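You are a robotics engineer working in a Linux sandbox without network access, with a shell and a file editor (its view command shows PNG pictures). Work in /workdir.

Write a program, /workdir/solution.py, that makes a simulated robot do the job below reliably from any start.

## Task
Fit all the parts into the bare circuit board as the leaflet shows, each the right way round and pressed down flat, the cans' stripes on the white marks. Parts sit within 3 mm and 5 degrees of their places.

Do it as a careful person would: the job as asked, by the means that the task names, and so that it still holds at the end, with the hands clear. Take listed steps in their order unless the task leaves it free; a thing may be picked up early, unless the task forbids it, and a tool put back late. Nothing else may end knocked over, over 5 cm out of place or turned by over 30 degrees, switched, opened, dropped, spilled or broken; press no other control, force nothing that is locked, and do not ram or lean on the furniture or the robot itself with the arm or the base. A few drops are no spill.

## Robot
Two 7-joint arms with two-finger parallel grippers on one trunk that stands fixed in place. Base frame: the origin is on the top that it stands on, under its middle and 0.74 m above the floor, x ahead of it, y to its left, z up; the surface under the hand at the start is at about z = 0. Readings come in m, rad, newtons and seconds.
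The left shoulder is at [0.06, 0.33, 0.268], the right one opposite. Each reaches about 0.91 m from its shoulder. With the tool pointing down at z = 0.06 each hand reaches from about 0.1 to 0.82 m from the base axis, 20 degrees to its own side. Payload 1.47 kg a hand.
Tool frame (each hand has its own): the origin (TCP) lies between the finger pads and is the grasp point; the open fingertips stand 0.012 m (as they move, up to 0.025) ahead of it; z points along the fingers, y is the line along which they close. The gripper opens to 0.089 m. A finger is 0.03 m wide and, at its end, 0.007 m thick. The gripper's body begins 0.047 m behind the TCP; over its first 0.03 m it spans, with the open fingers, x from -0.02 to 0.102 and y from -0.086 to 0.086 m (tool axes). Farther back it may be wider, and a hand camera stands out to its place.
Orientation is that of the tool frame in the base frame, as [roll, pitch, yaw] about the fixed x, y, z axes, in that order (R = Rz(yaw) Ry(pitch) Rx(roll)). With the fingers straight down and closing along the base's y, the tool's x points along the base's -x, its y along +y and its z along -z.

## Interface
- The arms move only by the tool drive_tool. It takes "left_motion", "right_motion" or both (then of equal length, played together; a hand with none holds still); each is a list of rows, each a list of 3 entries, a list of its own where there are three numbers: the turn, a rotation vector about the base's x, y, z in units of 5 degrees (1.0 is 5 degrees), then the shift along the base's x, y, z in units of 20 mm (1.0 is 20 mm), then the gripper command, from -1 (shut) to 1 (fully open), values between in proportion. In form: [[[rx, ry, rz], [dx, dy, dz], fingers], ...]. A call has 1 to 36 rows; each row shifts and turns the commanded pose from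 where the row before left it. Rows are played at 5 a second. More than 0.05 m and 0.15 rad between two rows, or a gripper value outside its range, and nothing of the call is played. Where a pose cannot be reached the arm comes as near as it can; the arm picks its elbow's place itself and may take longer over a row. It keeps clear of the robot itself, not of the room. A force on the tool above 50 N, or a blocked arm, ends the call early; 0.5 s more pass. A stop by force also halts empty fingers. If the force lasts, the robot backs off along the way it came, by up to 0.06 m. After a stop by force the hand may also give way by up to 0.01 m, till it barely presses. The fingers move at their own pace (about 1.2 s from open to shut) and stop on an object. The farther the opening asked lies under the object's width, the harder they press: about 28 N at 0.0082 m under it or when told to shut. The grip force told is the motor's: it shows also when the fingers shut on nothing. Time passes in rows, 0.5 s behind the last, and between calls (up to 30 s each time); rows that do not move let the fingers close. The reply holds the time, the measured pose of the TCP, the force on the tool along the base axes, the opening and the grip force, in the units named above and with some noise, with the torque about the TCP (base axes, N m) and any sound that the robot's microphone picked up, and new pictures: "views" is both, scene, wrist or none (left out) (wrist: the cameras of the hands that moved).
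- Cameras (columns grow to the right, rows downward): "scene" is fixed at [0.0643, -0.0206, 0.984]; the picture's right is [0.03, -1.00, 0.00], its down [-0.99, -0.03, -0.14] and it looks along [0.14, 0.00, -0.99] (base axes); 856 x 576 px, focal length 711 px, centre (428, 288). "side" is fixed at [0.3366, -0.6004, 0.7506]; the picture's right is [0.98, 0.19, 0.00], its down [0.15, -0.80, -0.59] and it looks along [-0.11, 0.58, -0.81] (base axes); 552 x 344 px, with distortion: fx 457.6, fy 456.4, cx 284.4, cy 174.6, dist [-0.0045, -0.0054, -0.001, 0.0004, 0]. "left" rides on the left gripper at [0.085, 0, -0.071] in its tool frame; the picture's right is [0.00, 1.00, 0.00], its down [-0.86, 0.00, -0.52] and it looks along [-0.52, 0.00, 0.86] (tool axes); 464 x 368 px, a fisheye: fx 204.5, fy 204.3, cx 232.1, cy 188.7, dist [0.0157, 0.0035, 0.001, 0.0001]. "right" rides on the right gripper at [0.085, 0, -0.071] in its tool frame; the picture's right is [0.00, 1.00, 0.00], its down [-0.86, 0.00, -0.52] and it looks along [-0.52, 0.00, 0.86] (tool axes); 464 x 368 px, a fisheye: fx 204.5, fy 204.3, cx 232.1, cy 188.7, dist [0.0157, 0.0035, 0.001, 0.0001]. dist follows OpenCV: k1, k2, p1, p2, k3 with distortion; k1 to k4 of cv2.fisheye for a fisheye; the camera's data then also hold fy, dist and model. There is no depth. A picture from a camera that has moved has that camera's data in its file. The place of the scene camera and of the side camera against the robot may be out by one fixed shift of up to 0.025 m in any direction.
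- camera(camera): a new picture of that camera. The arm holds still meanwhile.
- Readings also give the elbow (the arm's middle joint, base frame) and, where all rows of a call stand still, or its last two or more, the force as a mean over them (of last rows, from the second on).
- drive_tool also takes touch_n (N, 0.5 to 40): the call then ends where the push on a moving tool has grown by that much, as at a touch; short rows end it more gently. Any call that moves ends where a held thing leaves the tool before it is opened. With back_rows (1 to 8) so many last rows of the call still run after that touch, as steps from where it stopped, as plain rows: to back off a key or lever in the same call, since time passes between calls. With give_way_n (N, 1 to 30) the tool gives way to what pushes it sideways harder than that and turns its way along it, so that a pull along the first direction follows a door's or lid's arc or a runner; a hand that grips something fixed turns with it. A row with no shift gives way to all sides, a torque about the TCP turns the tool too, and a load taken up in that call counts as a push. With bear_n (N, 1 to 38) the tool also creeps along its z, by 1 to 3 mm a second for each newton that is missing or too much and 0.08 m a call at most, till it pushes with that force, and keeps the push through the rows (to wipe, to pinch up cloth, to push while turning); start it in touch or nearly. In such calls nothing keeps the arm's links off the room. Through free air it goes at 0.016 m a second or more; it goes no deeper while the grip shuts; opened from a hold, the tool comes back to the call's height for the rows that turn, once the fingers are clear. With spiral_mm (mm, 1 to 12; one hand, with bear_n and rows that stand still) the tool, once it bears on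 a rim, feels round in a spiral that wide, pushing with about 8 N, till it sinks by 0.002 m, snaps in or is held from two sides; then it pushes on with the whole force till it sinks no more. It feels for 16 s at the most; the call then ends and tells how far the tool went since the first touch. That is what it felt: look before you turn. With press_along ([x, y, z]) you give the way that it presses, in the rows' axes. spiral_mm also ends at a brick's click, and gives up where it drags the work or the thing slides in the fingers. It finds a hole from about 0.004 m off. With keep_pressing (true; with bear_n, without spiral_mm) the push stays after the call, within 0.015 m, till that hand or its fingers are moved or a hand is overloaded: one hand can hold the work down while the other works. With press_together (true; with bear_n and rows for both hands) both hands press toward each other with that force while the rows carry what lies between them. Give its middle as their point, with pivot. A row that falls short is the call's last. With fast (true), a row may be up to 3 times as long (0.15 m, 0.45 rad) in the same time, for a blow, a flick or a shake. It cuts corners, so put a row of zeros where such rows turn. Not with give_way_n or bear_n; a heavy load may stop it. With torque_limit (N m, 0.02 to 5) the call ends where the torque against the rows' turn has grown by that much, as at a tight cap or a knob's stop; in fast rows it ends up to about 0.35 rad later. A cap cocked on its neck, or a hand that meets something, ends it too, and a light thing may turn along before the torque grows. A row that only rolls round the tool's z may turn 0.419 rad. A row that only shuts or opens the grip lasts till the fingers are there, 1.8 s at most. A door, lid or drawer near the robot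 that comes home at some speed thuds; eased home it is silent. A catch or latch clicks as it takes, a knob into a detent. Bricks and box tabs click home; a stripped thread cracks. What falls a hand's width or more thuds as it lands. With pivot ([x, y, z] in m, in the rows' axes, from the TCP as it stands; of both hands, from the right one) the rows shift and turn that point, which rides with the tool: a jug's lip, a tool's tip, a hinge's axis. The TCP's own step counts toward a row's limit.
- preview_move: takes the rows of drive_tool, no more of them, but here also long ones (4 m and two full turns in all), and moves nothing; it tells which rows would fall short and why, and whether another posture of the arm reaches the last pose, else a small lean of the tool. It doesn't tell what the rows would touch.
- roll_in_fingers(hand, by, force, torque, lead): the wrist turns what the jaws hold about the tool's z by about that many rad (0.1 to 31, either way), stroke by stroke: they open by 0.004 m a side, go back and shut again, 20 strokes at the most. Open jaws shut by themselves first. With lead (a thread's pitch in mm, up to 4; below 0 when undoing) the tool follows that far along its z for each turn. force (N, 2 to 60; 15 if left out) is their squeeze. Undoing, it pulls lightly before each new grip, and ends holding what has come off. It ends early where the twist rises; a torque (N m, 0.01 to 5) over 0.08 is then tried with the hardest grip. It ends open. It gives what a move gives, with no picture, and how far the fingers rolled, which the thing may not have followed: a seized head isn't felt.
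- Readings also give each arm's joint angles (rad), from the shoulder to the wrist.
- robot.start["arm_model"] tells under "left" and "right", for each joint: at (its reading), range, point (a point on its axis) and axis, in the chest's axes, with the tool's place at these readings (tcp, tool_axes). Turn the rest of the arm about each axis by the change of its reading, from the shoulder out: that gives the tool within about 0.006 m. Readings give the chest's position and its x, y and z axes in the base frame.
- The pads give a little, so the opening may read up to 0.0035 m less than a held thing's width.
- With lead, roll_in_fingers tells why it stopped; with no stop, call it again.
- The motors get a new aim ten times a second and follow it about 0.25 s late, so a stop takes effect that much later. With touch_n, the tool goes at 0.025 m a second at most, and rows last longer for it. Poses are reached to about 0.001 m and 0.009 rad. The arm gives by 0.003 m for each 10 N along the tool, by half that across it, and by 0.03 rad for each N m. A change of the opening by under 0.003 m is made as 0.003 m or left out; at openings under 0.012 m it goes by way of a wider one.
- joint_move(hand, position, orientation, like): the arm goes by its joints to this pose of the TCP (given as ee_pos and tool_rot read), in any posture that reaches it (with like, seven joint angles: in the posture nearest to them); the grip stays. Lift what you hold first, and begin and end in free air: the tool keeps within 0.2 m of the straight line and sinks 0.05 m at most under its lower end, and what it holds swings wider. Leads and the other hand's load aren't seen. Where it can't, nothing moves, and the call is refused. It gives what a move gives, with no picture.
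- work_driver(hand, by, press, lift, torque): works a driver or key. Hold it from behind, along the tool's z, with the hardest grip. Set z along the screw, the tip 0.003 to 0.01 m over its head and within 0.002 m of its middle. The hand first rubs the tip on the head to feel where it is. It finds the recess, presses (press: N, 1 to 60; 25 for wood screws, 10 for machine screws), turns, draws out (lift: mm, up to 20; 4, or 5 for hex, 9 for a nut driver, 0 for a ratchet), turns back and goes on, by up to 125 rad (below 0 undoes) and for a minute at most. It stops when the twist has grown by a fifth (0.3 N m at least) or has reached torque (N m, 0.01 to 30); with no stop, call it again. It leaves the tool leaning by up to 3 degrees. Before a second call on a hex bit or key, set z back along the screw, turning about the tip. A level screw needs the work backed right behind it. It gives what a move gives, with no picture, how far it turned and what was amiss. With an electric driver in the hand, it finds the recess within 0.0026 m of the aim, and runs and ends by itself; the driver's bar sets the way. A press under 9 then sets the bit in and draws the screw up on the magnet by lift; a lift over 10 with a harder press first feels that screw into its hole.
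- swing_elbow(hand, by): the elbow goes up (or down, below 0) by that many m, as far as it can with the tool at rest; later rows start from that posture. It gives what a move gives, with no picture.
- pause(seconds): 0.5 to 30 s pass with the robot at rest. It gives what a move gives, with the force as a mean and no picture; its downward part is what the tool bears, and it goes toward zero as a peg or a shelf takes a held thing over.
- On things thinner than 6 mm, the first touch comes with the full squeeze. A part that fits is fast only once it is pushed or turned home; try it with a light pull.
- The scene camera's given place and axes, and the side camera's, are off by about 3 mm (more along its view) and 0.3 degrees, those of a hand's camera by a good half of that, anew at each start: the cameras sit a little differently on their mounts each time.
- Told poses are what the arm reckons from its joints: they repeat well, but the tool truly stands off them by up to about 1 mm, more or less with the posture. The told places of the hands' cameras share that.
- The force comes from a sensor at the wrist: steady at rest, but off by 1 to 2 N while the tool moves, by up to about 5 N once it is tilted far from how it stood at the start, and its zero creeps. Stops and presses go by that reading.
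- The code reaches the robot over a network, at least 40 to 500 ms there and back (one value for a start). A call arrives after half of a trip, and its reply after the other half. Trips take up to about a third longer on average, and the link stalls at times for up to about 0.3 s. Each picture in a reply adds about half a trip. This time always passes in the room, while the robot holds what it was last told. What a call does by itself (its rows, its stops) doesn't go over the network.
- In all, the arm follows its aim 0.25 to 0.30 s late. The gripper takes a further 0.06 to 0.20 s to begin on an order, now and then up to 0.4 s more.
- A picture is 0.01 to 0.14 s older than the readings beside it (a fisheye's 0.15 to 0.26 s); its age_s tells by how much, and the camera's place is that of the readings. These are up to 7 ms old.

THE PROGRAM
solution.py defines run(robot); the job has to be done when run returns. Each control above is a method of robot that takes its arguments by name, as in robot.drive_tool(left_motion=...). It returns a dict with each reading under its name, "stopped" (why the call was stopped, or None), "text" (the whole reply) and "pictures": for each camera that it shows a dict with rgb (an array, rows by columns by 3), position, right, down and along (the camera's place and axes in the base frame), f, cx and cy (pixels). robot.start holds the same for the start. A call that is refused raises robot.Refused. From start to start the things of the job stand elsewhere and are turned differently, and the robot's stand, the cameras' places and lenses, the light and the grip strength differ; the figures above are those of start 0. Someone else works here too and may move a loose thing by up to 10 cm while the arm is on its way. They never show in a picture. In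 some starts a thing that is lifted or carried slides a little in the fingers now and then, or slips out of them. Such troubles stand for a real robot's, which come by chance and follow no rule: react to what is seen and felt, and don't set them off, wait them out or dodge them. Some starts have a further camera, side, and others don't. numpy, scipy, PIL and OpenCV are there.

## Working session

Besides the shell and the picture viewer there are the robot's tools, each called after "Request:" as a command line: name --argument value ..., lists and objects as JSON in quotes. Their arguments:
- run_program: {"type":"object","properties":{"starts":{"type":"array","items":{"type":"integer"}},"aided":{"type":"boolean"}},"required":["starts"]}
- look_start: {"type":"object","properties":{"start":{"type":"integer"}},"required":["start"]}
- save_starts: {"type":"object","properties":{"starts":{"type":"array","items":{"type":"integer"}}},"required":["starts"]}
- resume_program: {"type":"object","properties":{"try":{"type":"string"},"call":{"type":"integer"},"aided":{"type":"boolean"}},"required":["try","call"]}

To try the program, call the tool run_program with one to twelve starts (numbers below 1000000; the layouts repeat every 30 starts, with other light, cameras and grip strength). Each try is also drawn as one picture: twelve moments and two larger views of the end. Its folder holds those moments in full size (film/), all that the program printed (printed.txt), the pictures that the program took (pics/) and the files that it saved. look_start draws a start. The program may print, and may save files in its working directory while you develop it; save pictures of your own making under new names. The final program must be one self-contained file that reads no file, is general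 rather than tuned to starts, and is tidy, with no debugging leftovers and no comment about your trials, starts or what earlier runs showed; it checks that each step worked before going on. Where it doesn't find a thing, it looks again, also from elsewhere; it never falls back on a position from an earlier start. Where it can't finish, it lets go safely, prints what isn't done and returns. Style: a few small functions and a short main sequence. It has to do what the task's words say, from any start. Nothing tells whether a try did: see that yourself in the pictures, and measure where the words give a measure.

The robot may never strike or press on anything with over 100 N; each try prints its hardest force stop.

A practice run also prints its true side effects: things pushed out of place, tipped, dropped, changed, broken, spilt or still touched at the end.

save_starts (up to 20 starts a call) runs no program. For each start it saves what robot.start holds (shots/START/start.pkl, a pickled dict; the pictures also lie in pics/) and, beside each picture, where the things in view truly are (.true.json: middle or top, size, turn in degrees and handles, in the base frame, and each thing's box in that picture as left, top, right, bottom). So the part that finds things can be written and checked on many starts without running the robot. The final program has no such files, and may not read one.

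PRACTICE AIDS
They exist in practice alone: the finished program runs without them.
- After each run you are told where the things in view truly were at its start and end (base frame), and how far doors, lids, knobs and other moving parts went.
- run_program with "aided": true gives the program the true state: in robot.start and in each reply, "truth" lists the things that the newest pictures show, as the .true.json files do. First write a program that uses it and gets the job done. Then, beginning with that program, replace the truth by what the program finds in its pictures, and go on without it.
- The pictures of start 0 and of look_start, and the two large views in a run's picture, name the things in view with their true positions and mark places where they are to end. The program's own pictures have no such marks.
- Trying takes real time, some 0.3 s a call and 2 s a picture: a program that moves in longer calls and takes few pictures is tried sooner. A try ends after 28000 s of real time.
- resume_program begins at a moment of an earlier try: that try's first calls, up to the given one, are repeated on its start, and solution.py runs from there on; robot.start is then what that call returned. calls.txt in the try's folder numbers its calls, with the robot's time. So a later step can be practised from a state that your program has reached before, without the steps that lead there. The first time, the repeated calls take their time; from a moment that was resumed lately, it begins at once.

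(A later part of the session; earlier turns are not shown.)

View /workdir/v/all0.png

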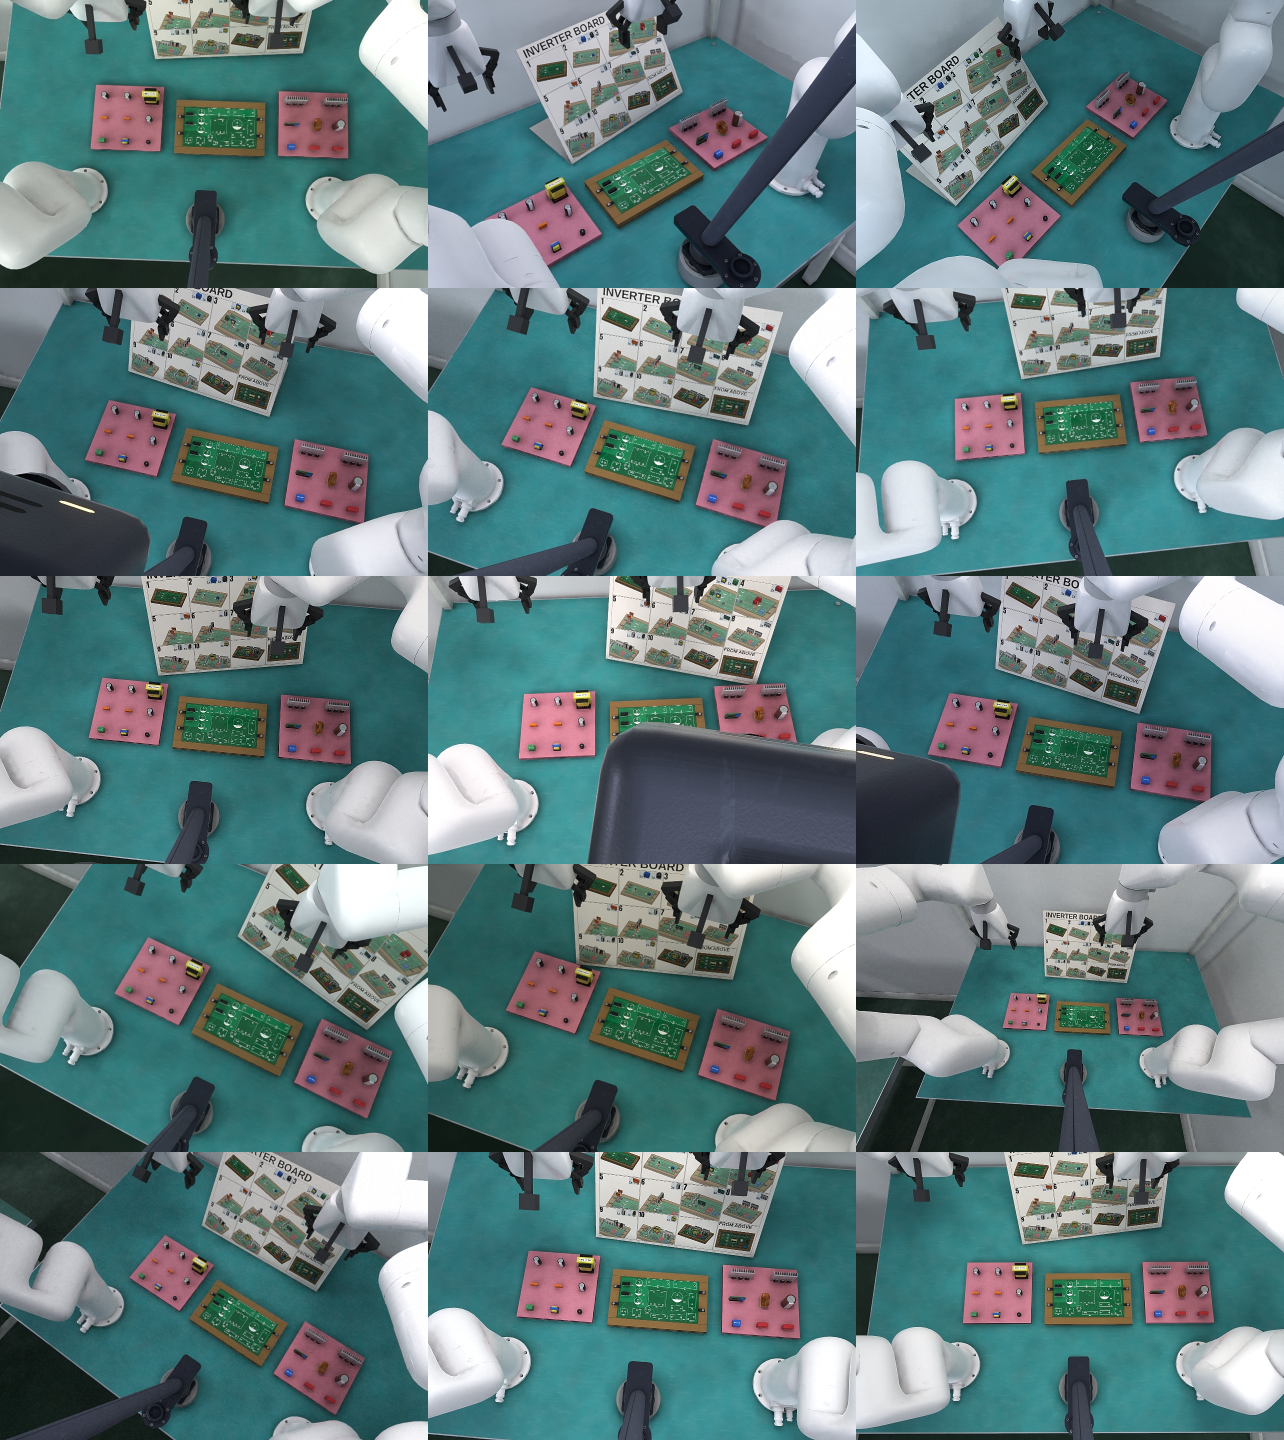

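View /workdir/v/all1.png

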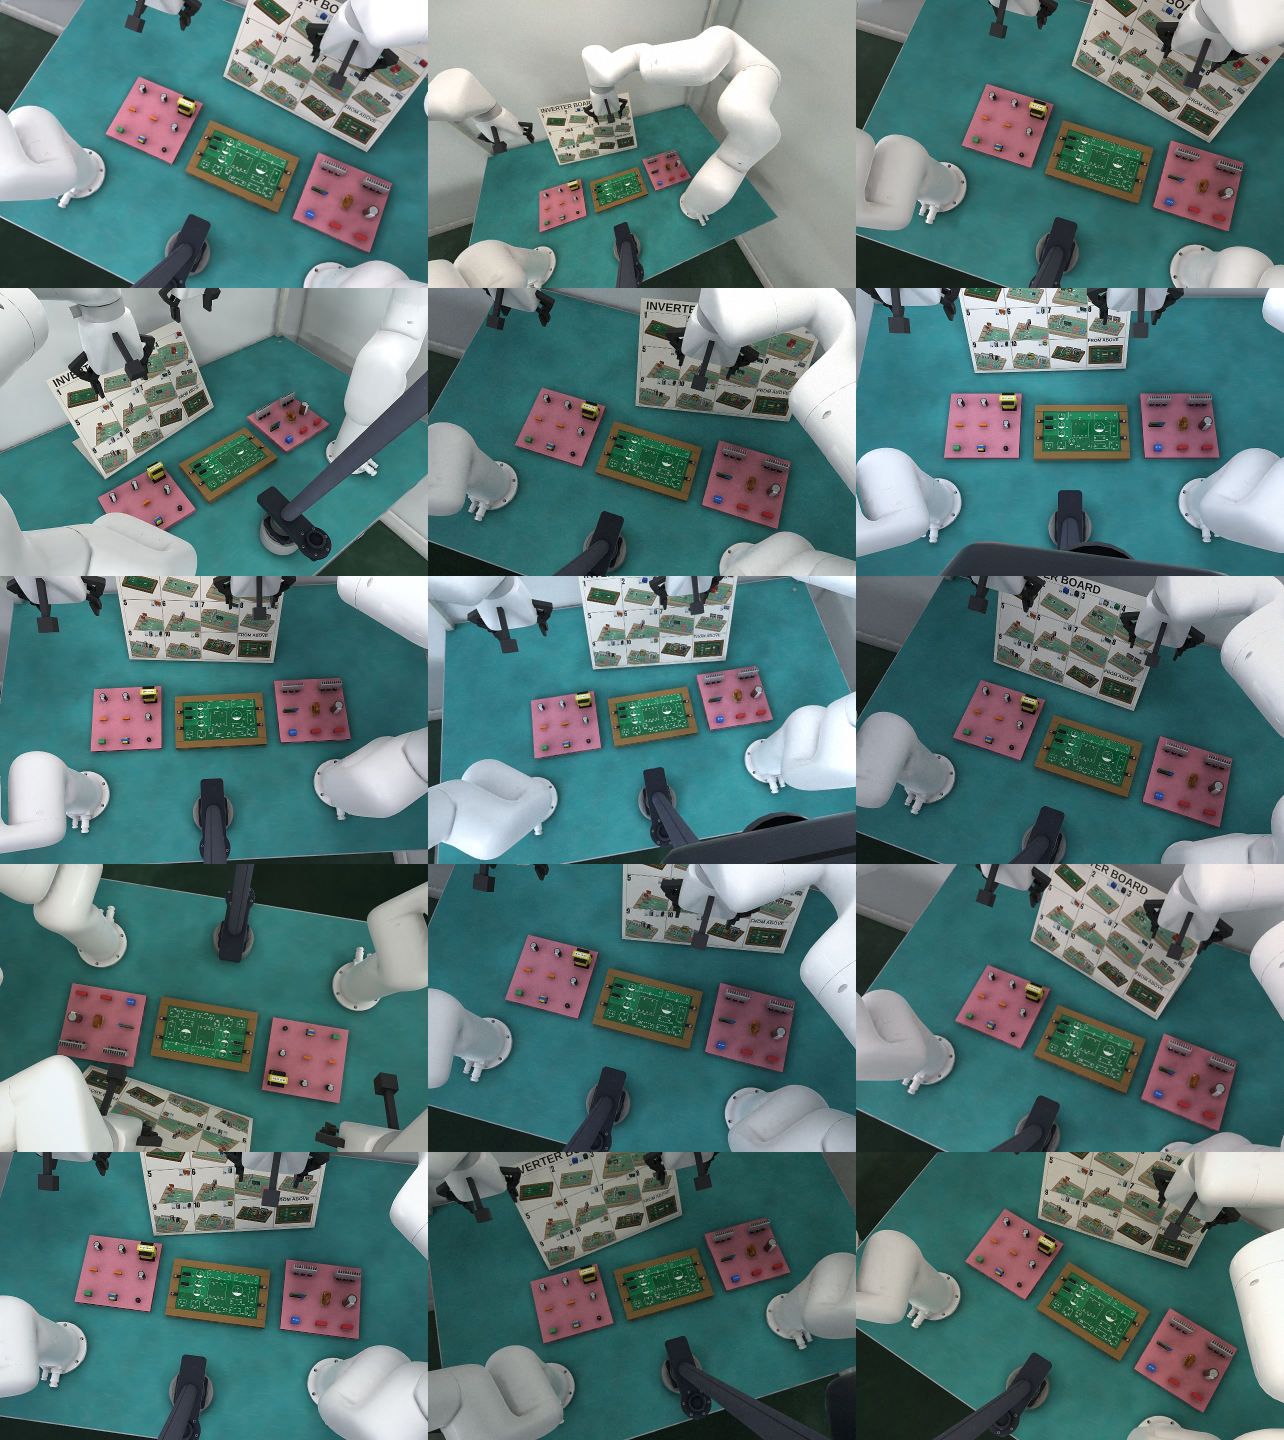

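```bash
cd /workdir; cat > v/b.py <<'E'
import json,glob
for i in range(30):
    T={}
    for f in glob.glob(f'shots/{i}/pics/*.true.json'):
        for t in json.load(open(f))['things']:
            T[(t['name'],tuple(t['centre']))]=t
    print(i,len(T),' '.join(f"{k[0].split()[0][:3]}{k[0].split()[1][:2]}:{k[1][0]*1000:.0f},{k[1][1]*1000:.0f},{t['yaw']:.0f}" for k,t in sorted(T.items())))
E
python3 v/b.py
```

```text
0 16 blaca:260,163,-90 blaca:322,225,-90 blaca:322,287,-90 blure:198,-223,-90 broca:260,-347,-90 copri:260,-291,-90 greco:259,-223,-90 grete:198,287,-90 heasi:323,-338,-90 heasi:323,-232,-90 orabl:260,225,-90 orabl:260,287,-90 redfi:198,-347,-90 redfi:198,-285,-90 roubu:198,163,-90 smatr:198,225,-90
1 16 blaca:260,163,-90 blaca:322,225,-90 blaca:322,287,-90 blure:198,-223,-90 broca:260,-347,-90 copri:260,-291,-90 greco:259,-223,-90 grete:198,287,-90 heasi:323,-338,-90 heasi:323,-232,-90 orabl:260,225,-90 orabl:260,287,-90 redfi:198,-347,-90 redfi:198,-285,-90 roubu:198,163,-90 smatr:198,225,-90
2 16 blaca:260,163,-90 blaca:322,225,-90 blaca:322,287,-90 blure:198,-223,-90 broca:260,-347,-90 copri:260,-291,-90 greco:259,-223,-90 grete:198,287,-90 heasi:323,-338,-90 heasi:323,-232,-90 orabl:260,225,-90 orabl:260,287,-90 redfi:198,-347,-90 redfi:198,-285,-90 roubu:198,163,-90 smatr:198,225,-90
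3 16 blaca:260,163,-90 blaca:322,225,-90 blaca:322,287,-90 blure:198,-223,-90 broca:260,-347,-90 copri:260,-291,-90 greco:259,-223,-90 grete:198,287,-90 heasi:323,-338,-90 heasi:323,-232,-90 orabl:260,225,-90 orabl:260,287,-90 redfi:198,-347,-90 redfi:198,-285,-90 roubu:198,163,-90 smatr:198,225,-90
4 16 blaca:260,163,-90 blaca:322,225,-90 blaca:322,287,-90 blure:198,-223,-90 broca:260,-347,-90 copri:260,-291,-90 greco:259,-223,-90 grete:198,287,-90 heasi:323,-338,-90 heasi:323,-232,-90 orabl:260,225,-90 orabl:260,287,-90 redfi:198,-347,-90 redfi:198,-285,-90 roubu:198,163,-90 smatr:198,225,-90
5 16 blaca:260,163,-90 blaca:322,225,-90 blaca:322,287,-90 blure:198,-223,-90 broca:260,-347,-90 copri:260,-291,-90 greco:259,-223,-90 grete:198,287,-90 heasi:323,-338,-90 heasi:323,-232,-90 orabl:260,225,-90 orabl:260,287,-90 redfi:198,-347,-90 redfi:198,-285,-90 roubu:198,163,-90 smatr:198,225,-90
6 16 blaca:260,163,-90 blaca:322,225,-90 blaca:322,287,-90 blure:198,-223,-90 broca:260,-347,-90 copri:260,-291,-90 greco:259,-223,-90 grete:198,287,-90 heasi:323,-338,-90 heasi:323,-232,-90 orabl:260,225,-90 orabl:260,287,-90 redfi:198,-347,-90 redfi:198,-285,-90 roubu:198,163,-90 smatr:198,225,-90
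7 16 blaca:260,163,-90 blaca:322,225,-90 blaca:322,287,-90 blure:198,-223,-90 broca:260,-347,-90 copri:260,-291,-90 greco:259,-223,-90 grete:198,287,-90 heasi:323,-338,-90 heasi:323,-232,-90 orabl:260,225,-90 orabl:260,287,-90 redfi:198,-347,-90 redfi:198,-285,-90 roubu:198,163,-90 smatr:198,225,-90
8 16 blaca:260,163,-90 blaca:322,225,-90 blaca:322,287,-90 blure:198,-223,-90 broca:260,-347,-90 copri:260,-291,-90 greco:259,-223,-90 grete:198,287,-90 heasi:323,-338,-90 heasi:323,-232,-90 orabl:260,225,-90 orabl:260,287,-90 redfi:198,-347,-90 redfi:198,-285,-90 roubu:198,163,-90 smatr:198,225,-90
9 16 blaca:260,163,-90 blaca:322,225,-90 blaca:322,287,-90 blure:198,-223,-90 broca:260,-347,-90 copri:260,-291,-90 greco:259,-223,-90 grete:198,287,-90 heasi:323,-338,-90 heasi:323,-232,-90 orabl:260,225,-90 orabl:260,287,-90 redfi:198,-347,-90 redfi:198,-285,-90 roubu:198,163,-90 smatr:198,225,-90
10 16 blaca:260,163,-90 blaca:322,225,-90 blaca:322,287,-90 blure:198,-223,-90 broca:260,-347,-90 copri:260,-291,-90 greco:259,-223,-90 grete:198,287,-90 heasi:323,-338,-90 heasi:323,-232,-90 orabl:260,225,-90 orabl:260,287,-90 redfi:198,-347,-90 redfi:198,-285,-90 roubu:198,163,-90 smatr:198,225,-90
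11 16 blaca:260,163,-90 blaca:322,225,-90 blaca:322,287,-90 blure:198,-223,-90 broca:260,-347,-90 copri:260,-291,-90 greco:259,-223,-90 grete:198,287,-90 heasi:323,-338,-90 heasi:323,-232,-90 orabl:260,225,-90 orabl:260,287,-90 redfi:198,-347,-90 redfi:198,-285,-90 roubu:198,163,-90 smatr:198,225,-90
12 16 blaca:260,163,-90 blaca:322,225,-90 blaca:322,287,-90 blure:198,-223,-90 broca:260,-347,-90 copri:260,-291,-90 greco:259,-223,-90 grete:198,287,-90 heasi:323,-338,-90 heasi:323,-232,-90 orabl:260,225,-90 orabl:260,287,-90 redfi:198,-347,-90 redfi:198,-285,-90 roubu:198,163,-90 smatr:198,225,-90
13 16 blaca:260,163,-90 blaca:322,225,-90 blaca:322,287,-90 blure:198,-223,-90 broca:260,-347,-90 copri:260,-291,-90 greco:259,-223,-90 grete:198,287,-90 heasi:323,-338,-90 heasi:323,-232,-90 orabl:260,225,-90 orabl:260,287,-90 redfi:198,-347,-90 redfi:198,-285,-90 roubu:198,163,-90 smatr:198,225,-90
14 16 blaca:260,163,-90 blaca:322,225,-90 blaca:322,287,-90 blure:198,-223,-90 broca:260,-347,-90 copri:260,-291,-90 greco:259,-223,-90 grete:198,287,-90 heasi:323,-338,-90 heasi:323,-232,-90 orabl:260,225,-90 orabl:260,287,-90 redfi:198,-347,-90 redfi:198,-285,-90 roubu:198,163,-90 smatr:198,225,-90
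15 16 blaca:260,163,-90 blaca:322,225,-90 blaca:322,287,-90 blure:198,-223,-90 broca:260,-347,-90 copri:260,-291,-90 greco:259,-223,-90 grete:198,287,-90 heasi:323,-338,-90 heasi:323,-232,-90 orabl:260,225,-90 orabl:260,287,-90 redfi:198,-347,-90 redfi:198,-285,-90 roubu:198,163,-90 smatr:198,225,-90
16 16 blaca:260,163,-90 blaca:322,225,-90 blaca:322,287,-90 blure:198,-223,-90 broca:260,-347,-90 copri:260,-291,-90 greco:259,-223,-90 grete:198,287,-90 heasi:323,-338,-90 heasi:323,-232,-90 orabl:260,225,-90 orabl:260,287,-90 redfi:198,-347,-90 redfi:198,-285,-90 roubu:198,163,-90 smatr:198,225,-90
17 16 blaca:260,163,-90 blaca:322,225,-90 blaca:322,287,-90 blure:198,-223,-90 broca:260,-347,-90 copri:260,-291,-90 greco:259,-223,-90 grete:198,287,-90 heasi:323,-338,-90 heasi:323,-232,-90 orabl:260,225,-90 orabl:260,287,-90 redfi:198,-347,-90 redfi:198,-285,-90 roubu:198,163,-90 smatr:198,225,-90
18 16 blaca:260,163,-90 blaca:322,225,-90 blaca:322,287,-90 blure:198,-223,-90 broca:260,-347,-90 copri:260,-291,-90 greco:259,-223,-90 grete:198,287,-90 heasi:323,-338,-90 heasi:323,-232,-90 orabl:260,225,-90 orabl:260,287,-90 redfi:198,-347,-90 redfi:198,-285,-90 roubu:198,163,-90 smatr:198,225,-90
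19 16 blaca:260,163,-90 blaca:322,225,-90 blaca:322,287,-90 blure:198,-223,-90 broca:260,-347,-90 copri:260,-291,-90 greco:259,-223,-90 grete:198,287,-90 heasi:323,-338,-90 heasi:323,-232,-90 orabl:260,225,-90 orabl:260,287,-90 redfi:198,-347,-90 redfi:198,-285,-90 roubu:198,163,-90 smatr:198,225,-90
20 16 blaca:260,163,-90 blaca:322,225,-90 blaca:322,287,-90 blure:198,-223,-90 broca:260,-347,-90 copri:260,-291,-90 greco:259,-223,-90 grete:198,287,-90 heasi:323,-338,-90 heasi:323,-232,-90 orabl:260,225,-90 orabl:260,287,-90 redfi:198,-347,-90 redfi:198,-285,-90 roubu:198,163,-90 smatr:198,225,-90
21 16 blaca:260,163,-90 blaca:322,225,-90 blaca:322,287,-90 blure:198,-223,-90 broca:260,-347,-90 copri:260,-291,-90 greco:259,-223,-90 grete:198,287,-90 heasi:323,-338,-90 heasi:323,-232,-90 orabl:260,225,-90 orabl:260,287,-90 redfi:198,-347,-90 redfi:198,-285,-90 roubu:198,163,-90 smatr:198,225,-90
22 16 blaca:260,163,-90 blaca:322,225,-90 blaca:322,287,-90 blure:198,-223,-90 broca:260,-347,-90 copri:260,-291,-90 greco:259,-223,-90 grete:198,287,-90 heasi:323,-338,-90 heasi:323,-232,-90 orabl:260,225,-90 orabl:260,287,-90 redfi:198,-347,-90 redfi:198,-285,-90 roubu:198,163,-90 smatr:198,225,-90
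23 16 blaca:260,163,-90 blaca:322,225,-90 blaca:322,287,-90 blure:198,-223,-90 broca:260,-347,-90 copri:260,-291,-90 greco:259,-223,-90 grete:198,287,-90 heasi:323,-338,-90 heasi:323,-232,-90 orabl:260,225,-90 orabl:260,287,-90 redfi:198,-347,-90 redfi:198,-285,-90 roubu:198,163,-90 smatr:198,225,-90
24 16 blaca:260,163,-90 blaca:322,225,-90 blaca:322,287,-90 blure:198,-223,-90 broca:260,-347,-90 copri:260,-291,-90 greco:259,-223,-90 grete:198,287,-90 heasi:323,-338,-90 heasi:323,-232,-90 orabl:260,225,-90 orabl:260,287,-90 redfi:198,-347,-90 redfi:198,-285,-90 roubu:198,163,-90 smatr:198,225,-90
25 16 blaca:260,163,-90 blaca:322,225,-90 blaca:322,287,-90 blure:198,-223,-90 broca:260,-347,-90 copri:260,-291,-90 greco:259,-223,-90 grete:198,287,-90 heasi:323,-338,-90 heasi:323,-232,-90 orabl:260,225,-90 orabl:260,287,-90 redfi:198,-347,-90 redfi:198,-285,-90 roubu:198,163,-90 smatr:198,225,-90
26 16 blaca:260,163,-90 blaca:322,225,-90 blaca:322,287,-90 blure:198,-223,-90 broca:260,-347,-90 copri:260,-291,-90 greco:259,-223,-90 grete:198,287,-90 heasi:323,-338,-90 heasi:323,-232,-90 orabl:260,225,-90 orabl:260,287,-90 redfi:198,-347,-90 redfi:198,-285,-90 roubu:198,163,-90 smatr:198,225,-90
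27 16 blaca:260,163,-90 blaca:322,225,-90 blaca:322,287,-90 blure:198,-223,-90 broca:260,-347,-90 copri:260,-291,-90 greco:259,-223,-90 grete:198,287,-90 heasi:323,-338,-90 heasi:323,-232,-90 orabl:260,225,-90 orabl:260,287,-90 redfi:198,-347,-90 redfi:198,-285,-90 roubu:198,163,-90 smatr:198,225,-90
28 16 blaca:260,163,-90 blaca:322,225,-90 blaca:322,287,-90 blure:198,-223,-90 broca:260,-347,-90 copri:260,-291,-90 greco:259,-223,-90 grete:198,287,-90 heasi:323,-338,-90 heasi:323,-232,-90 orabl:260,225,-90 orabl:260,287,-90 redfi:198,-347,-90 redfi:198,-285,-90 roubu:198,163,-90 smatr:198,225,-90
29 16 blaca:260,163,-90 blaca:322,225,-90 blaca:322,287,-90 blure:198,-223,-90 broca:260,-347,-90 copri:260,-291,-90 greco:259,-223,-90 grete:198,287,-90 heasi:323,-338,-90 heasi:323,-232,-90 orabl:260,225,-90 orabl:260,287,-90 redfi:198,-347,-90 redfi:198,-285,-90 roubu:198,163,-90 smatr:198,225,-90
```

```bash
cd /workdir; cat > v/c.py <<'E'
import pickle,cv2,numpy as np
s=pickle.load(open('shots/1/start.pkl','rb'))['pictures']
im=s['scene']['rgb'][:,:,::-1]
cv2.imwrite('v/c1.png',cv2.resize(im[10:340,165:520],None,fx=3.5,fy=3.5,interpolation=cv2.INTER_CUBIC))
s=pickle.load(open('shots/20/start.pkl','rb'))['pictures']
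im=s['scene']['rgb'][:,:,::-1]
cv2.imwrite('v/c2.png',cv2.resize(im[195:355,165:735],None,fx=3,fy=3,interpolation=cv2.INTER_CUBIC))
E
python3 v/c.py; cat shots/1/pics/000_scene.true.json | head -c 600
```

```text
{"time_s": 0.0, "things": [{"name": "round buzzer", "centre": [0.198, 0.163, 0.016], "size": [0.012, 0.012, 0.016], "yaw": -90.0, "tilt": 0, "foot_top_z": [0.008, 0.024], "box": [303, 458, 315, 472]}, {"name": "blue relay", "centre": [0.198, -0.223, 0.019], "size": [0.019, 0.015, 0.022], "yaw": -90.0, "tilt": 0, "foot_top_z": [0.008, 0.03], "box": [571, 299, 591, 320]}, {"name": "green terminal connector", "centre": [0.198, 0.287, 0.02], "size": [0.016, 0.012, 0.023], "yaw": -90.0, "tilt": 0, "foot_top_z": [0.008, 0.031]}, {"name": "small transformer", "centre": [0.198, 0.225, 0.02], "size": [
```

View /workdir/v/c1.png

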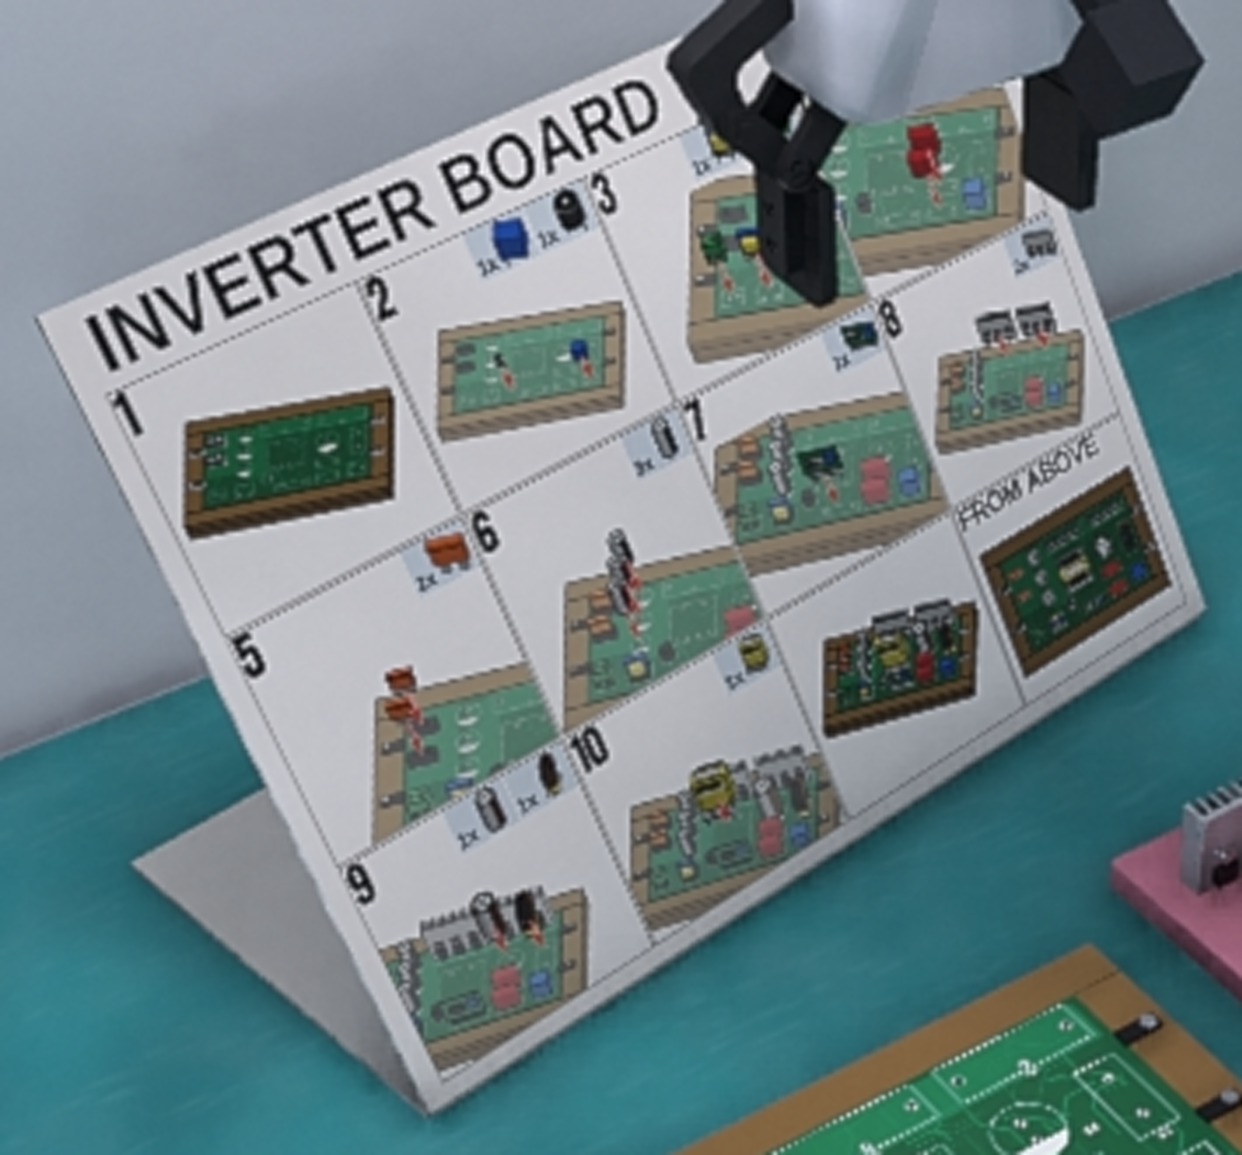

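View /workdir/v/c2.png

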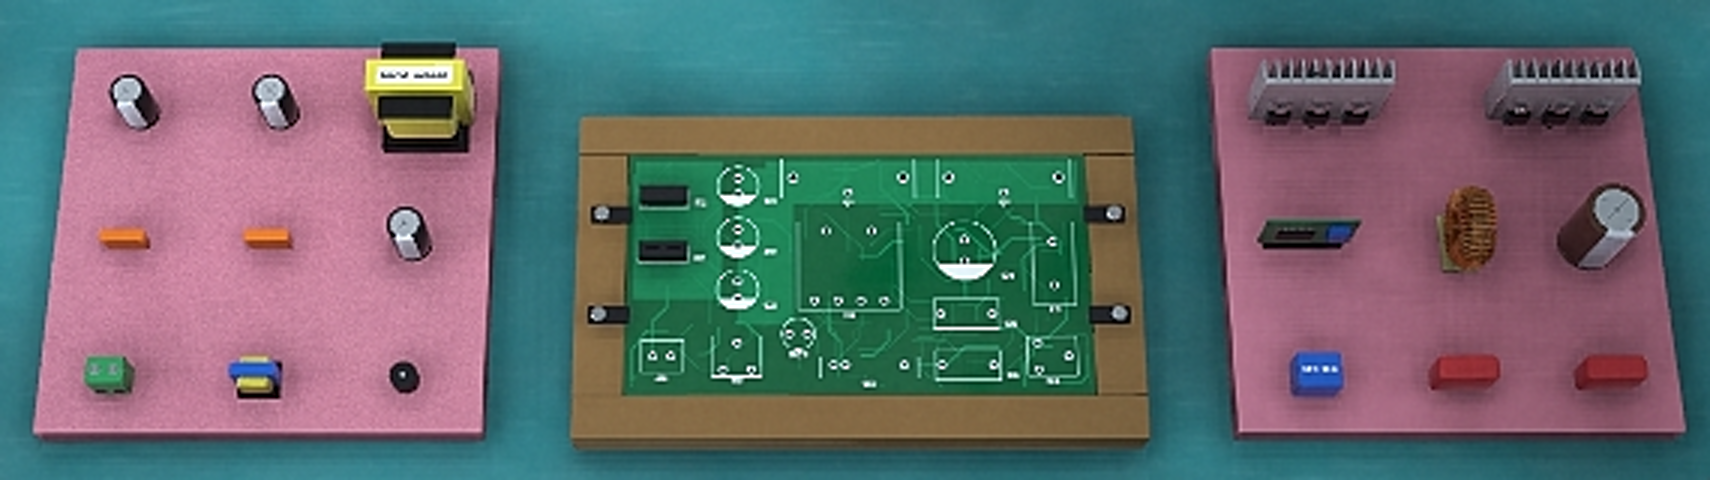

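```bash
cd /workdir; mkdir -p dev; cat > dev/lib0.py <<'E'
import numpy as np, pickle, json
from scipy.spatial.transform import Rotation as Rot
DOWN = Rot.from_euler('xyz',[np.pi,0,np.pi])
def down(yaw=0.0,pitch=0.0):
    return Rot.from_euler('z',yaw,degrees=True)*Rot.from_euler('y',pitch,degrees=True)*DOWN
def gcmd(w): return float(np.clip(2*w/0.089-1,-1,1))
class Arm:
    def __init__(s,robot,name,log):
        s.robot,s.name,s.log=robot,name,log
        s.r=robot.start; s.g=gcmd(s.r[name+'_opening']) if s.r[name+'_opening']>0.05 else -1.0
    @property
    def pos(s): return np.array(s.r[s.name+'_ee_pos'])
    @property
    def rot(s): return Rot.from_euler('xyz',s.r[s.name+'_tool_rot'])
    @property
    def force(s): return np.array(s.r[s.name+'_contact_force'])
    def drive(s,rows,**k):
        s.r=s.robot.drive_tool(**{s.name+'_motion':rows},**k); s.log.append(s.r); return s.r
    def rows(s,d,rv=(0,0,0),step=0.04,ang=0.14,n=1):
        d=np.array(d,float);rv=np.array(rv,float)
        n=max(n,int(np.ceil(np.linalg.norm(d)/step)),int(np.ceil(np.linalg.norm(rv)/ang)))
        return [[(np.degrees(rv)/5/n).tolist(),(d/0.02/n).tolist(),s.g]]*n
    def goto(s,p,R=None,step=0.04,still=1,**k):
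        rv=(R*s.rot.inv()).as_rotvec() if R is not None else (0,0,0)
        return s.drive(s.rows(np.array(p)-s.pos,rv,step)+[[[0,0,0],[0,0,0],s.g]]*still,**k)
    def grip(s,w,**k):
        s.g=gcmd(w); return s.drive([[[0,0,0],[0,0,0],s.g]],**k)
    def snap(s,tag=None,cam=None):
        r=s.robot.camera(camera=cam or s.name); r['tag']=tag; s.log.append(r); return r
    def show(s,t=''):
        r=s.r;n=s.name
        print(t,'t=%.1f'%r['time'],r[n+'_ee_pos'],np.round(np.degrees((s.rot*DOWN.inv()).as_rotvec()),2),'F',r[n+'_contact_force'],'T',r[n+'_torque'],'op',r[n+'_opening'],r[n+'_finger_force'],r['stopped'])
E
cat > dev/e1.py <<'E'
def run(robot):
    log=[]
    print(json.dumps(robot.start.get('truth'))[:6000])
    L=Arm(robot,'left',log);R=Arm(robot,'right',log)
    R.goto([0.30,-0.28,0.27],down());R.show()
    L.goto([0.28,0.2,0.25],down());L.show()
    print(L.r['text'])
    for p in [(0.28,0.0,0.16),(0.27,0.0,0.06),(0.27,0.05,0.06),(0.27,-0.05,0.06),(0.30,-0.05,0.06),(0.30,0.05,0.06),(0.28,0.05,0.15),(0.28,0.225,0.15),(0.26,0.225,0.09)]:
        L.goto(p,down());L.show(p);r=L.snap(str(p))
    print(r['text'],r.keys())
    L.goto([0.28,0.25,0.25],down());L.show()
    for p in [(0.28,-0.285,0.15),(0.26,-0.285,0.09),(0.30,-0.285,0.09)]:
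        R.goto(p,down());R.show(p);R.snap(str(p))
    R.goto([0.30,-0.28,0.27],down());R.show()
    R.snap('scene','scene')
    pickle.dump(log,open('log.pkl','wb'))
E
cat dev/lib0.py dev/e1.py > solution.py
```

```text
(no output)
```

Request:
run_program --starts '[0]' --aided true

```text
start 0: the program ran to its end; ended at 27 s after 29 calls; force stops 0; side effects: none; picture: runs/004_start0/film.png
truly, at the start (base frame, m): round buzzer middle [0.198, 0.163, 0.016], turned -90.0 degrees; blue relay middle [0.198, -0.223, 0.019], turned -90.0 degrees; green terminal connector middle [0.198, 0.287, 0.02], turned -90.0 degrees; small transformer middle [0.198, 0.225, 0.02], turned -90.0 degrees; red film capacitor middle [0.198, -0.285, 0.021], turned -90.0 degrees; red film capacitor middle [0.198, -0.347, 0.021], turned -90.0 degrees; orange blade fuse middle [0.26, 0.287, 0.017], turned -90.0 degrees; orange blade fuse middle [0.26, 0.225, 0.017], turned -90.0 degrees; black can capacitor middle [0.322, 0.287, 0.024], turned -90.0 degrees; black can capacitor middle [0.322, 0.225, 0.024], turned -90.0 degrees; black can capacitor middle [0.26, 0.163, 0.024], turned -90.0 degrees; green control card middle [0.259, -0.223, 0.025], turned -90.0 degrees; heat sink middle [0.323, -0.232, 0.03], turned -90.0 degrees; heat sink middle [0.323, -0.338, 0.03], turned -90.0 degrees; copper ring inductor middle [0.26, -0.291, 0.03], turned -90.0 degrees; brown can capacitor middle [0.26, -0.347, 0.031], turned -90.0 degrees
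truly, at the end (base frame, m): round buzzer middle [0.198, 0.163, 0.016], turned -90.0 degrees; blue relay middle [0.198, -0.223, 0.019], turned -90.0 degrees; green terminal connector middle [0.198, 0.287, 0.02], turned -90.0 degrees; small transformer middle [0.198, 0.225, 0.02], turned -90.0 degrees; red film capacitor middle [0.198, -0.285, 0.021], turned -90.0 degrees; red film capacitor middle [0.198, -0.347, 0.021], turned -90.0 degrees; orange blade fuse middle [0.26, 0.287, 0.017], turned -90.0 degrees; orange blade fuse middle [0.26, 0.225, 0.017], turned -90.0 degrees; black can capacitor middle [0.322, 0.287, 0.024], turned -90.0 degrees; black can capacitor middle [0.322, 0.225, 0.024], turned -90.0 degrees; black can capacitor middle [0.26, 0.163, 0.024], turned -90.0 degrees; green control card middle [0.259, -0.223, 0.025], turned -90.0 degrees; heat sink middle [0.323, -0.232, 0.03], turned -90.0 degrees; heat sink middle [0.323, -0.338, 0.03], turned -90.0 degrees; copper ring inductor middle [0.26, -0.291, 0.03], turned -90.0 degrees; brown can capacitor middle [0.26, -0.347, 0.031], turned -90.0 degrees
opening: 0.0888
left_finger_force: 0.0
left_joint angles: [0.684, -0.798, -0.117, 2.625, -0.087, 1.311, -2.519]
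left_elbow: [-0.0711, 0.444, 0.5099]
right_ee_pos: [0.2996, -0.2801, 0.2696]
right_tool_rot: [-3.141, 0.0, -3.141]
right_contact_force: [-0.2, 0.0, 0.1]
right_torque: [-0.01, -0.04, -0.01]
right_opening: 0.0888
right_finger_force: 0.1
right_joint angles: [0.578, -0.873, -0.265, 2.587, -0.206, 1.414, -2.705]
right_elbow: [-0.093, -0.446, 0.4951]
left joints allow a turn about the tool's z of: [1.92, -6.109]
chest position: [0.0001, 0.0, 0.2681]
chest axes: [[1.0, 0.0001, 0.0], [-0.0001, 1.0, 0.0], [0.0, 0.0, 1.0]]
(0.28, 0.0, 0.16) t=5.8 [0.2808, -0.0007, 0.1593] [0.09 0.   0.03] F [-0.7, 0.1, 0.1] T [-0.02, -0.1, 0.0] op 0.0888 0.1 None
(0.27, 0.0, 0.06) t=7.4 [0.2698, 0.0003, 0.0605] [-0.03 -0.    0.03] F [-0.7, 0.4, -0.1] T [-0.07, -0.11, 0.0] op 0.0888 0.1 None
(0.27, 0.05, 0.06) t=8.8 [0.2702, 0.0498, 0.0596] [-0.03 -0.    0.03] F [-0.7, -0.2, 0.2] T [0.03, -0.11, 0.0] op 0.0888 0.0 None
(0.27, -0.05, 0.06) t=10.4 [0.2698, -0.0506, 0.0609] [-0.03 -0.    0.03] F [-0.4, 0.2, 0.3] T [-0.03, -0.05, 0.0] op 0.0888 0.0 None
(0.3, -0.05, 0.06) t=11.7 [0.3005, -0.0491, 0.0593] [ 0.09  0.11 -0.32] F [-0.4, 0.1, 0.2] T [-0.03, -0.06, 0.0] op 0.0888 0.0 None
(0.3, 0.05, 0.06) t=13.3 [0.2998, 0.0502, 0.0601] [-0.02 -0.06  0.09] F [-0.5, -0.3, 0.0] T [0.04, -0.08, 0.0] op 0.0888 0.1 None
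(0.28, 0.05, 0.15) t=14.9 [0.2797, 0.0492, 0.1502] [ 0.09 -0.06  0.09] F [-0.8, 0.3, 0.3] T [-0.04, -0.11, 0.0] op 0.0888 0.1 None
(0.28, 0.225, 0.15) t=16.9 [0.2794, 0.2249, 0.1499] [-0.02 -0.06  0.09] F [-0.4, 0.0, 0.0] T [0.0, -0.06, 0.0] op 0.0888 0.1 None
(0.26, 0.225, 0.09) t=18.4 [0.2603, 0.226, 0.0904] [0.09 0.   0.09] F [-0.4, 0.1, 0.2] T [-0.01, -0.06, 0.0] op 0.0888 0.0 None
taken dict_keys(['stopped', 'text', 'taken', 'truth', 'pictures', 'tag'])
 t=20.4 [0.2799, 0.2495, 0.2498] [-0.09  0.11  0.03] F [-0.4, 0.1, -0.1] T [-0.02, -0.07, 0.0] op 0.0888 0.1 None
(0.28, -0.285, 0.15) t=22.1 [0.2805, -0.2846, 0.1499] [-0.03 -0.    0.03] F [-0.1, 0.1, 0.2] T [-0.02, -0.01, 0.0] op 0.0888 0.1 None
(0.26, -0.285, 0.09) t=23.5 [0.2595, -0.2852, 0.0906] [-0.03 -0.    0.03] F [-0.1, 0.0, 0.3] T [-0.01, -0.01, 0.0] op 0.0888 0.0 None
(0.3, -0.285, 0.09) t=24.9 [0.3005, -0.2856, 0.089] [-0.03 -0.    0.03] F [-0.1, 0.0, 0.1] T [-0.01, -0.02, 0.0] op 0.0888 0.1 None
 t=26.9 [0.2996, -0.2804, 0.2706] [-0.03 -0.11  0.03] F [0.0, 0.2, 0.0] T [-0.03, 0.0, 0.0] op 0.0888 0.1 None
```

```bash
cd /workdir; ls runs/004_start0 runs/004_start0/pics; head -c 900 runs/004_start0/printed.txt; cat runs/004_start0/calls.txt | head -20; cat > v/m.py <<'E'
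import sys,cv2,numpy as np
# montage: out cols scale files...
out,cols,sc=sys.argv[1],int(sys.argv[2]),float(sys.argv[3])
ims=[cv2.imread(f) for f in sys.argv[4:]]
ims=[cv2.resize(i,None,fx=sc,fy=sc,interpolation=cv2.INTER_CUBIC if sc>1 else cv2.INTER_AREA) for i in ims]
h=max(i.shape[0] for i in ims);w=max(i.shape[1] for i in ims)
rows=-(-len(ims)//cols)
M=np.zeros((rows*h,cols*w,3),np.uint8)
for k,i in enumerate(ims): M[k//cols*h:k//cols*h+i.shape[0],k%cols*w:k%cols*w+i.shape[1]]=i
cv2.imwrite(out,M)
E
```

```text
runs/004_start0:
calls.txt
film
film.png
log.pkl
pics
printed.txt
solution.py

runs/004_start0/pics:
000_left.json
000_left.png
000_right.json
000_right.png
000_scene.json
000_scene.png
000_side.json
000_side.png
005_left.json
005_left.png
007_left.json
007_left.png
009_left.json
009_left.png
011_left.json
011_left.png
014_left.json
014_left.png
016_left.json
016_left.png
018_left.json
018_left.png
021_left.json
021_left.png
023_left.json
023_left.png
027_right.json
027_right.png
029_right.json
029_right.png
031_right.json
031_right.png
033_scene.json
033_scene.png
[{"name": "round buzzer", "centre": [0.198, 0.163, 0.016], "size": [0.012, 0.012, 0.016], "yaw": -90.0, "tilt": 0, "foot_top_z": [0.008, 0.024]}, {"name": "blue relay", "centre": [0.198, -0.223, 0.019], "size": [0.019, 0.015, 0.022], "yaw": -90.0, "tilt": 0, "foot_top_z": [0.008, 0.03]}, {"name": "green terminal connector", "centre": [0.198, 0.287, 0.02], "size": [0.016, 0.012, 0.023], "yaw": -90.0, "tilt": 0, "foot_top_z": [0.008, 0.031]}, {"name": "small transformer", "centre": [0.198, 0.225, 0.02], "size": [0.019, 0.016, 0.024], "yaw": -90.0, "tilt": 0, "foot_top_z": [0.008, 0.032]}, {"name": "red film capacitor", "centre": [0.198, -0.285, 0.021], "size": [0.026, 0.011, 0.026], "yaw": -90.0, "tilt":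 0, "foot_top_z": [0.008, 0.034]}, {"name": "red film capacitor", "centre": [0.198, -0.347, 0.021], "size": [0.026, 0.011, 0.026], "yaw": -90.0, "tilt": 0, "foot_top_z": [0.008, 0.034]}, {"1 2.0 s drive_tool
2 3.7 s drive_tool
3 5.8 s drive_tool
4 5.9 s camera
5 7.4 s drive_tool
6 7.5 s camera
7 8.8 s drive_tool
8 8.9 s camera
9 10.4 s drive_tool
10 10.6 s camera
11 11.7 s drive_tool
12 11.8 s camera
13 13.3 s drive_tool
14 13.4 s camera
15 14.9 s drive_tool
16 15.0 s camera
17 16.9 s drive_tool
18 17.0 s camera
19 18.4 s drive_tool
20 18.5 s camera
```

```bash
cd /workdir; P=runs/004_start0/pics; python3 v/m.py v/o.png 2 1.7 $P/005_left.png $P/007_left.png $P/009_left.png $P/011_left.png;  python3 v/m.py v/o2.png 2 1.7 $P/021_left.png $P/023_left.png $P/027_right.png $P/029_right.png
```

```text
(no output)
```

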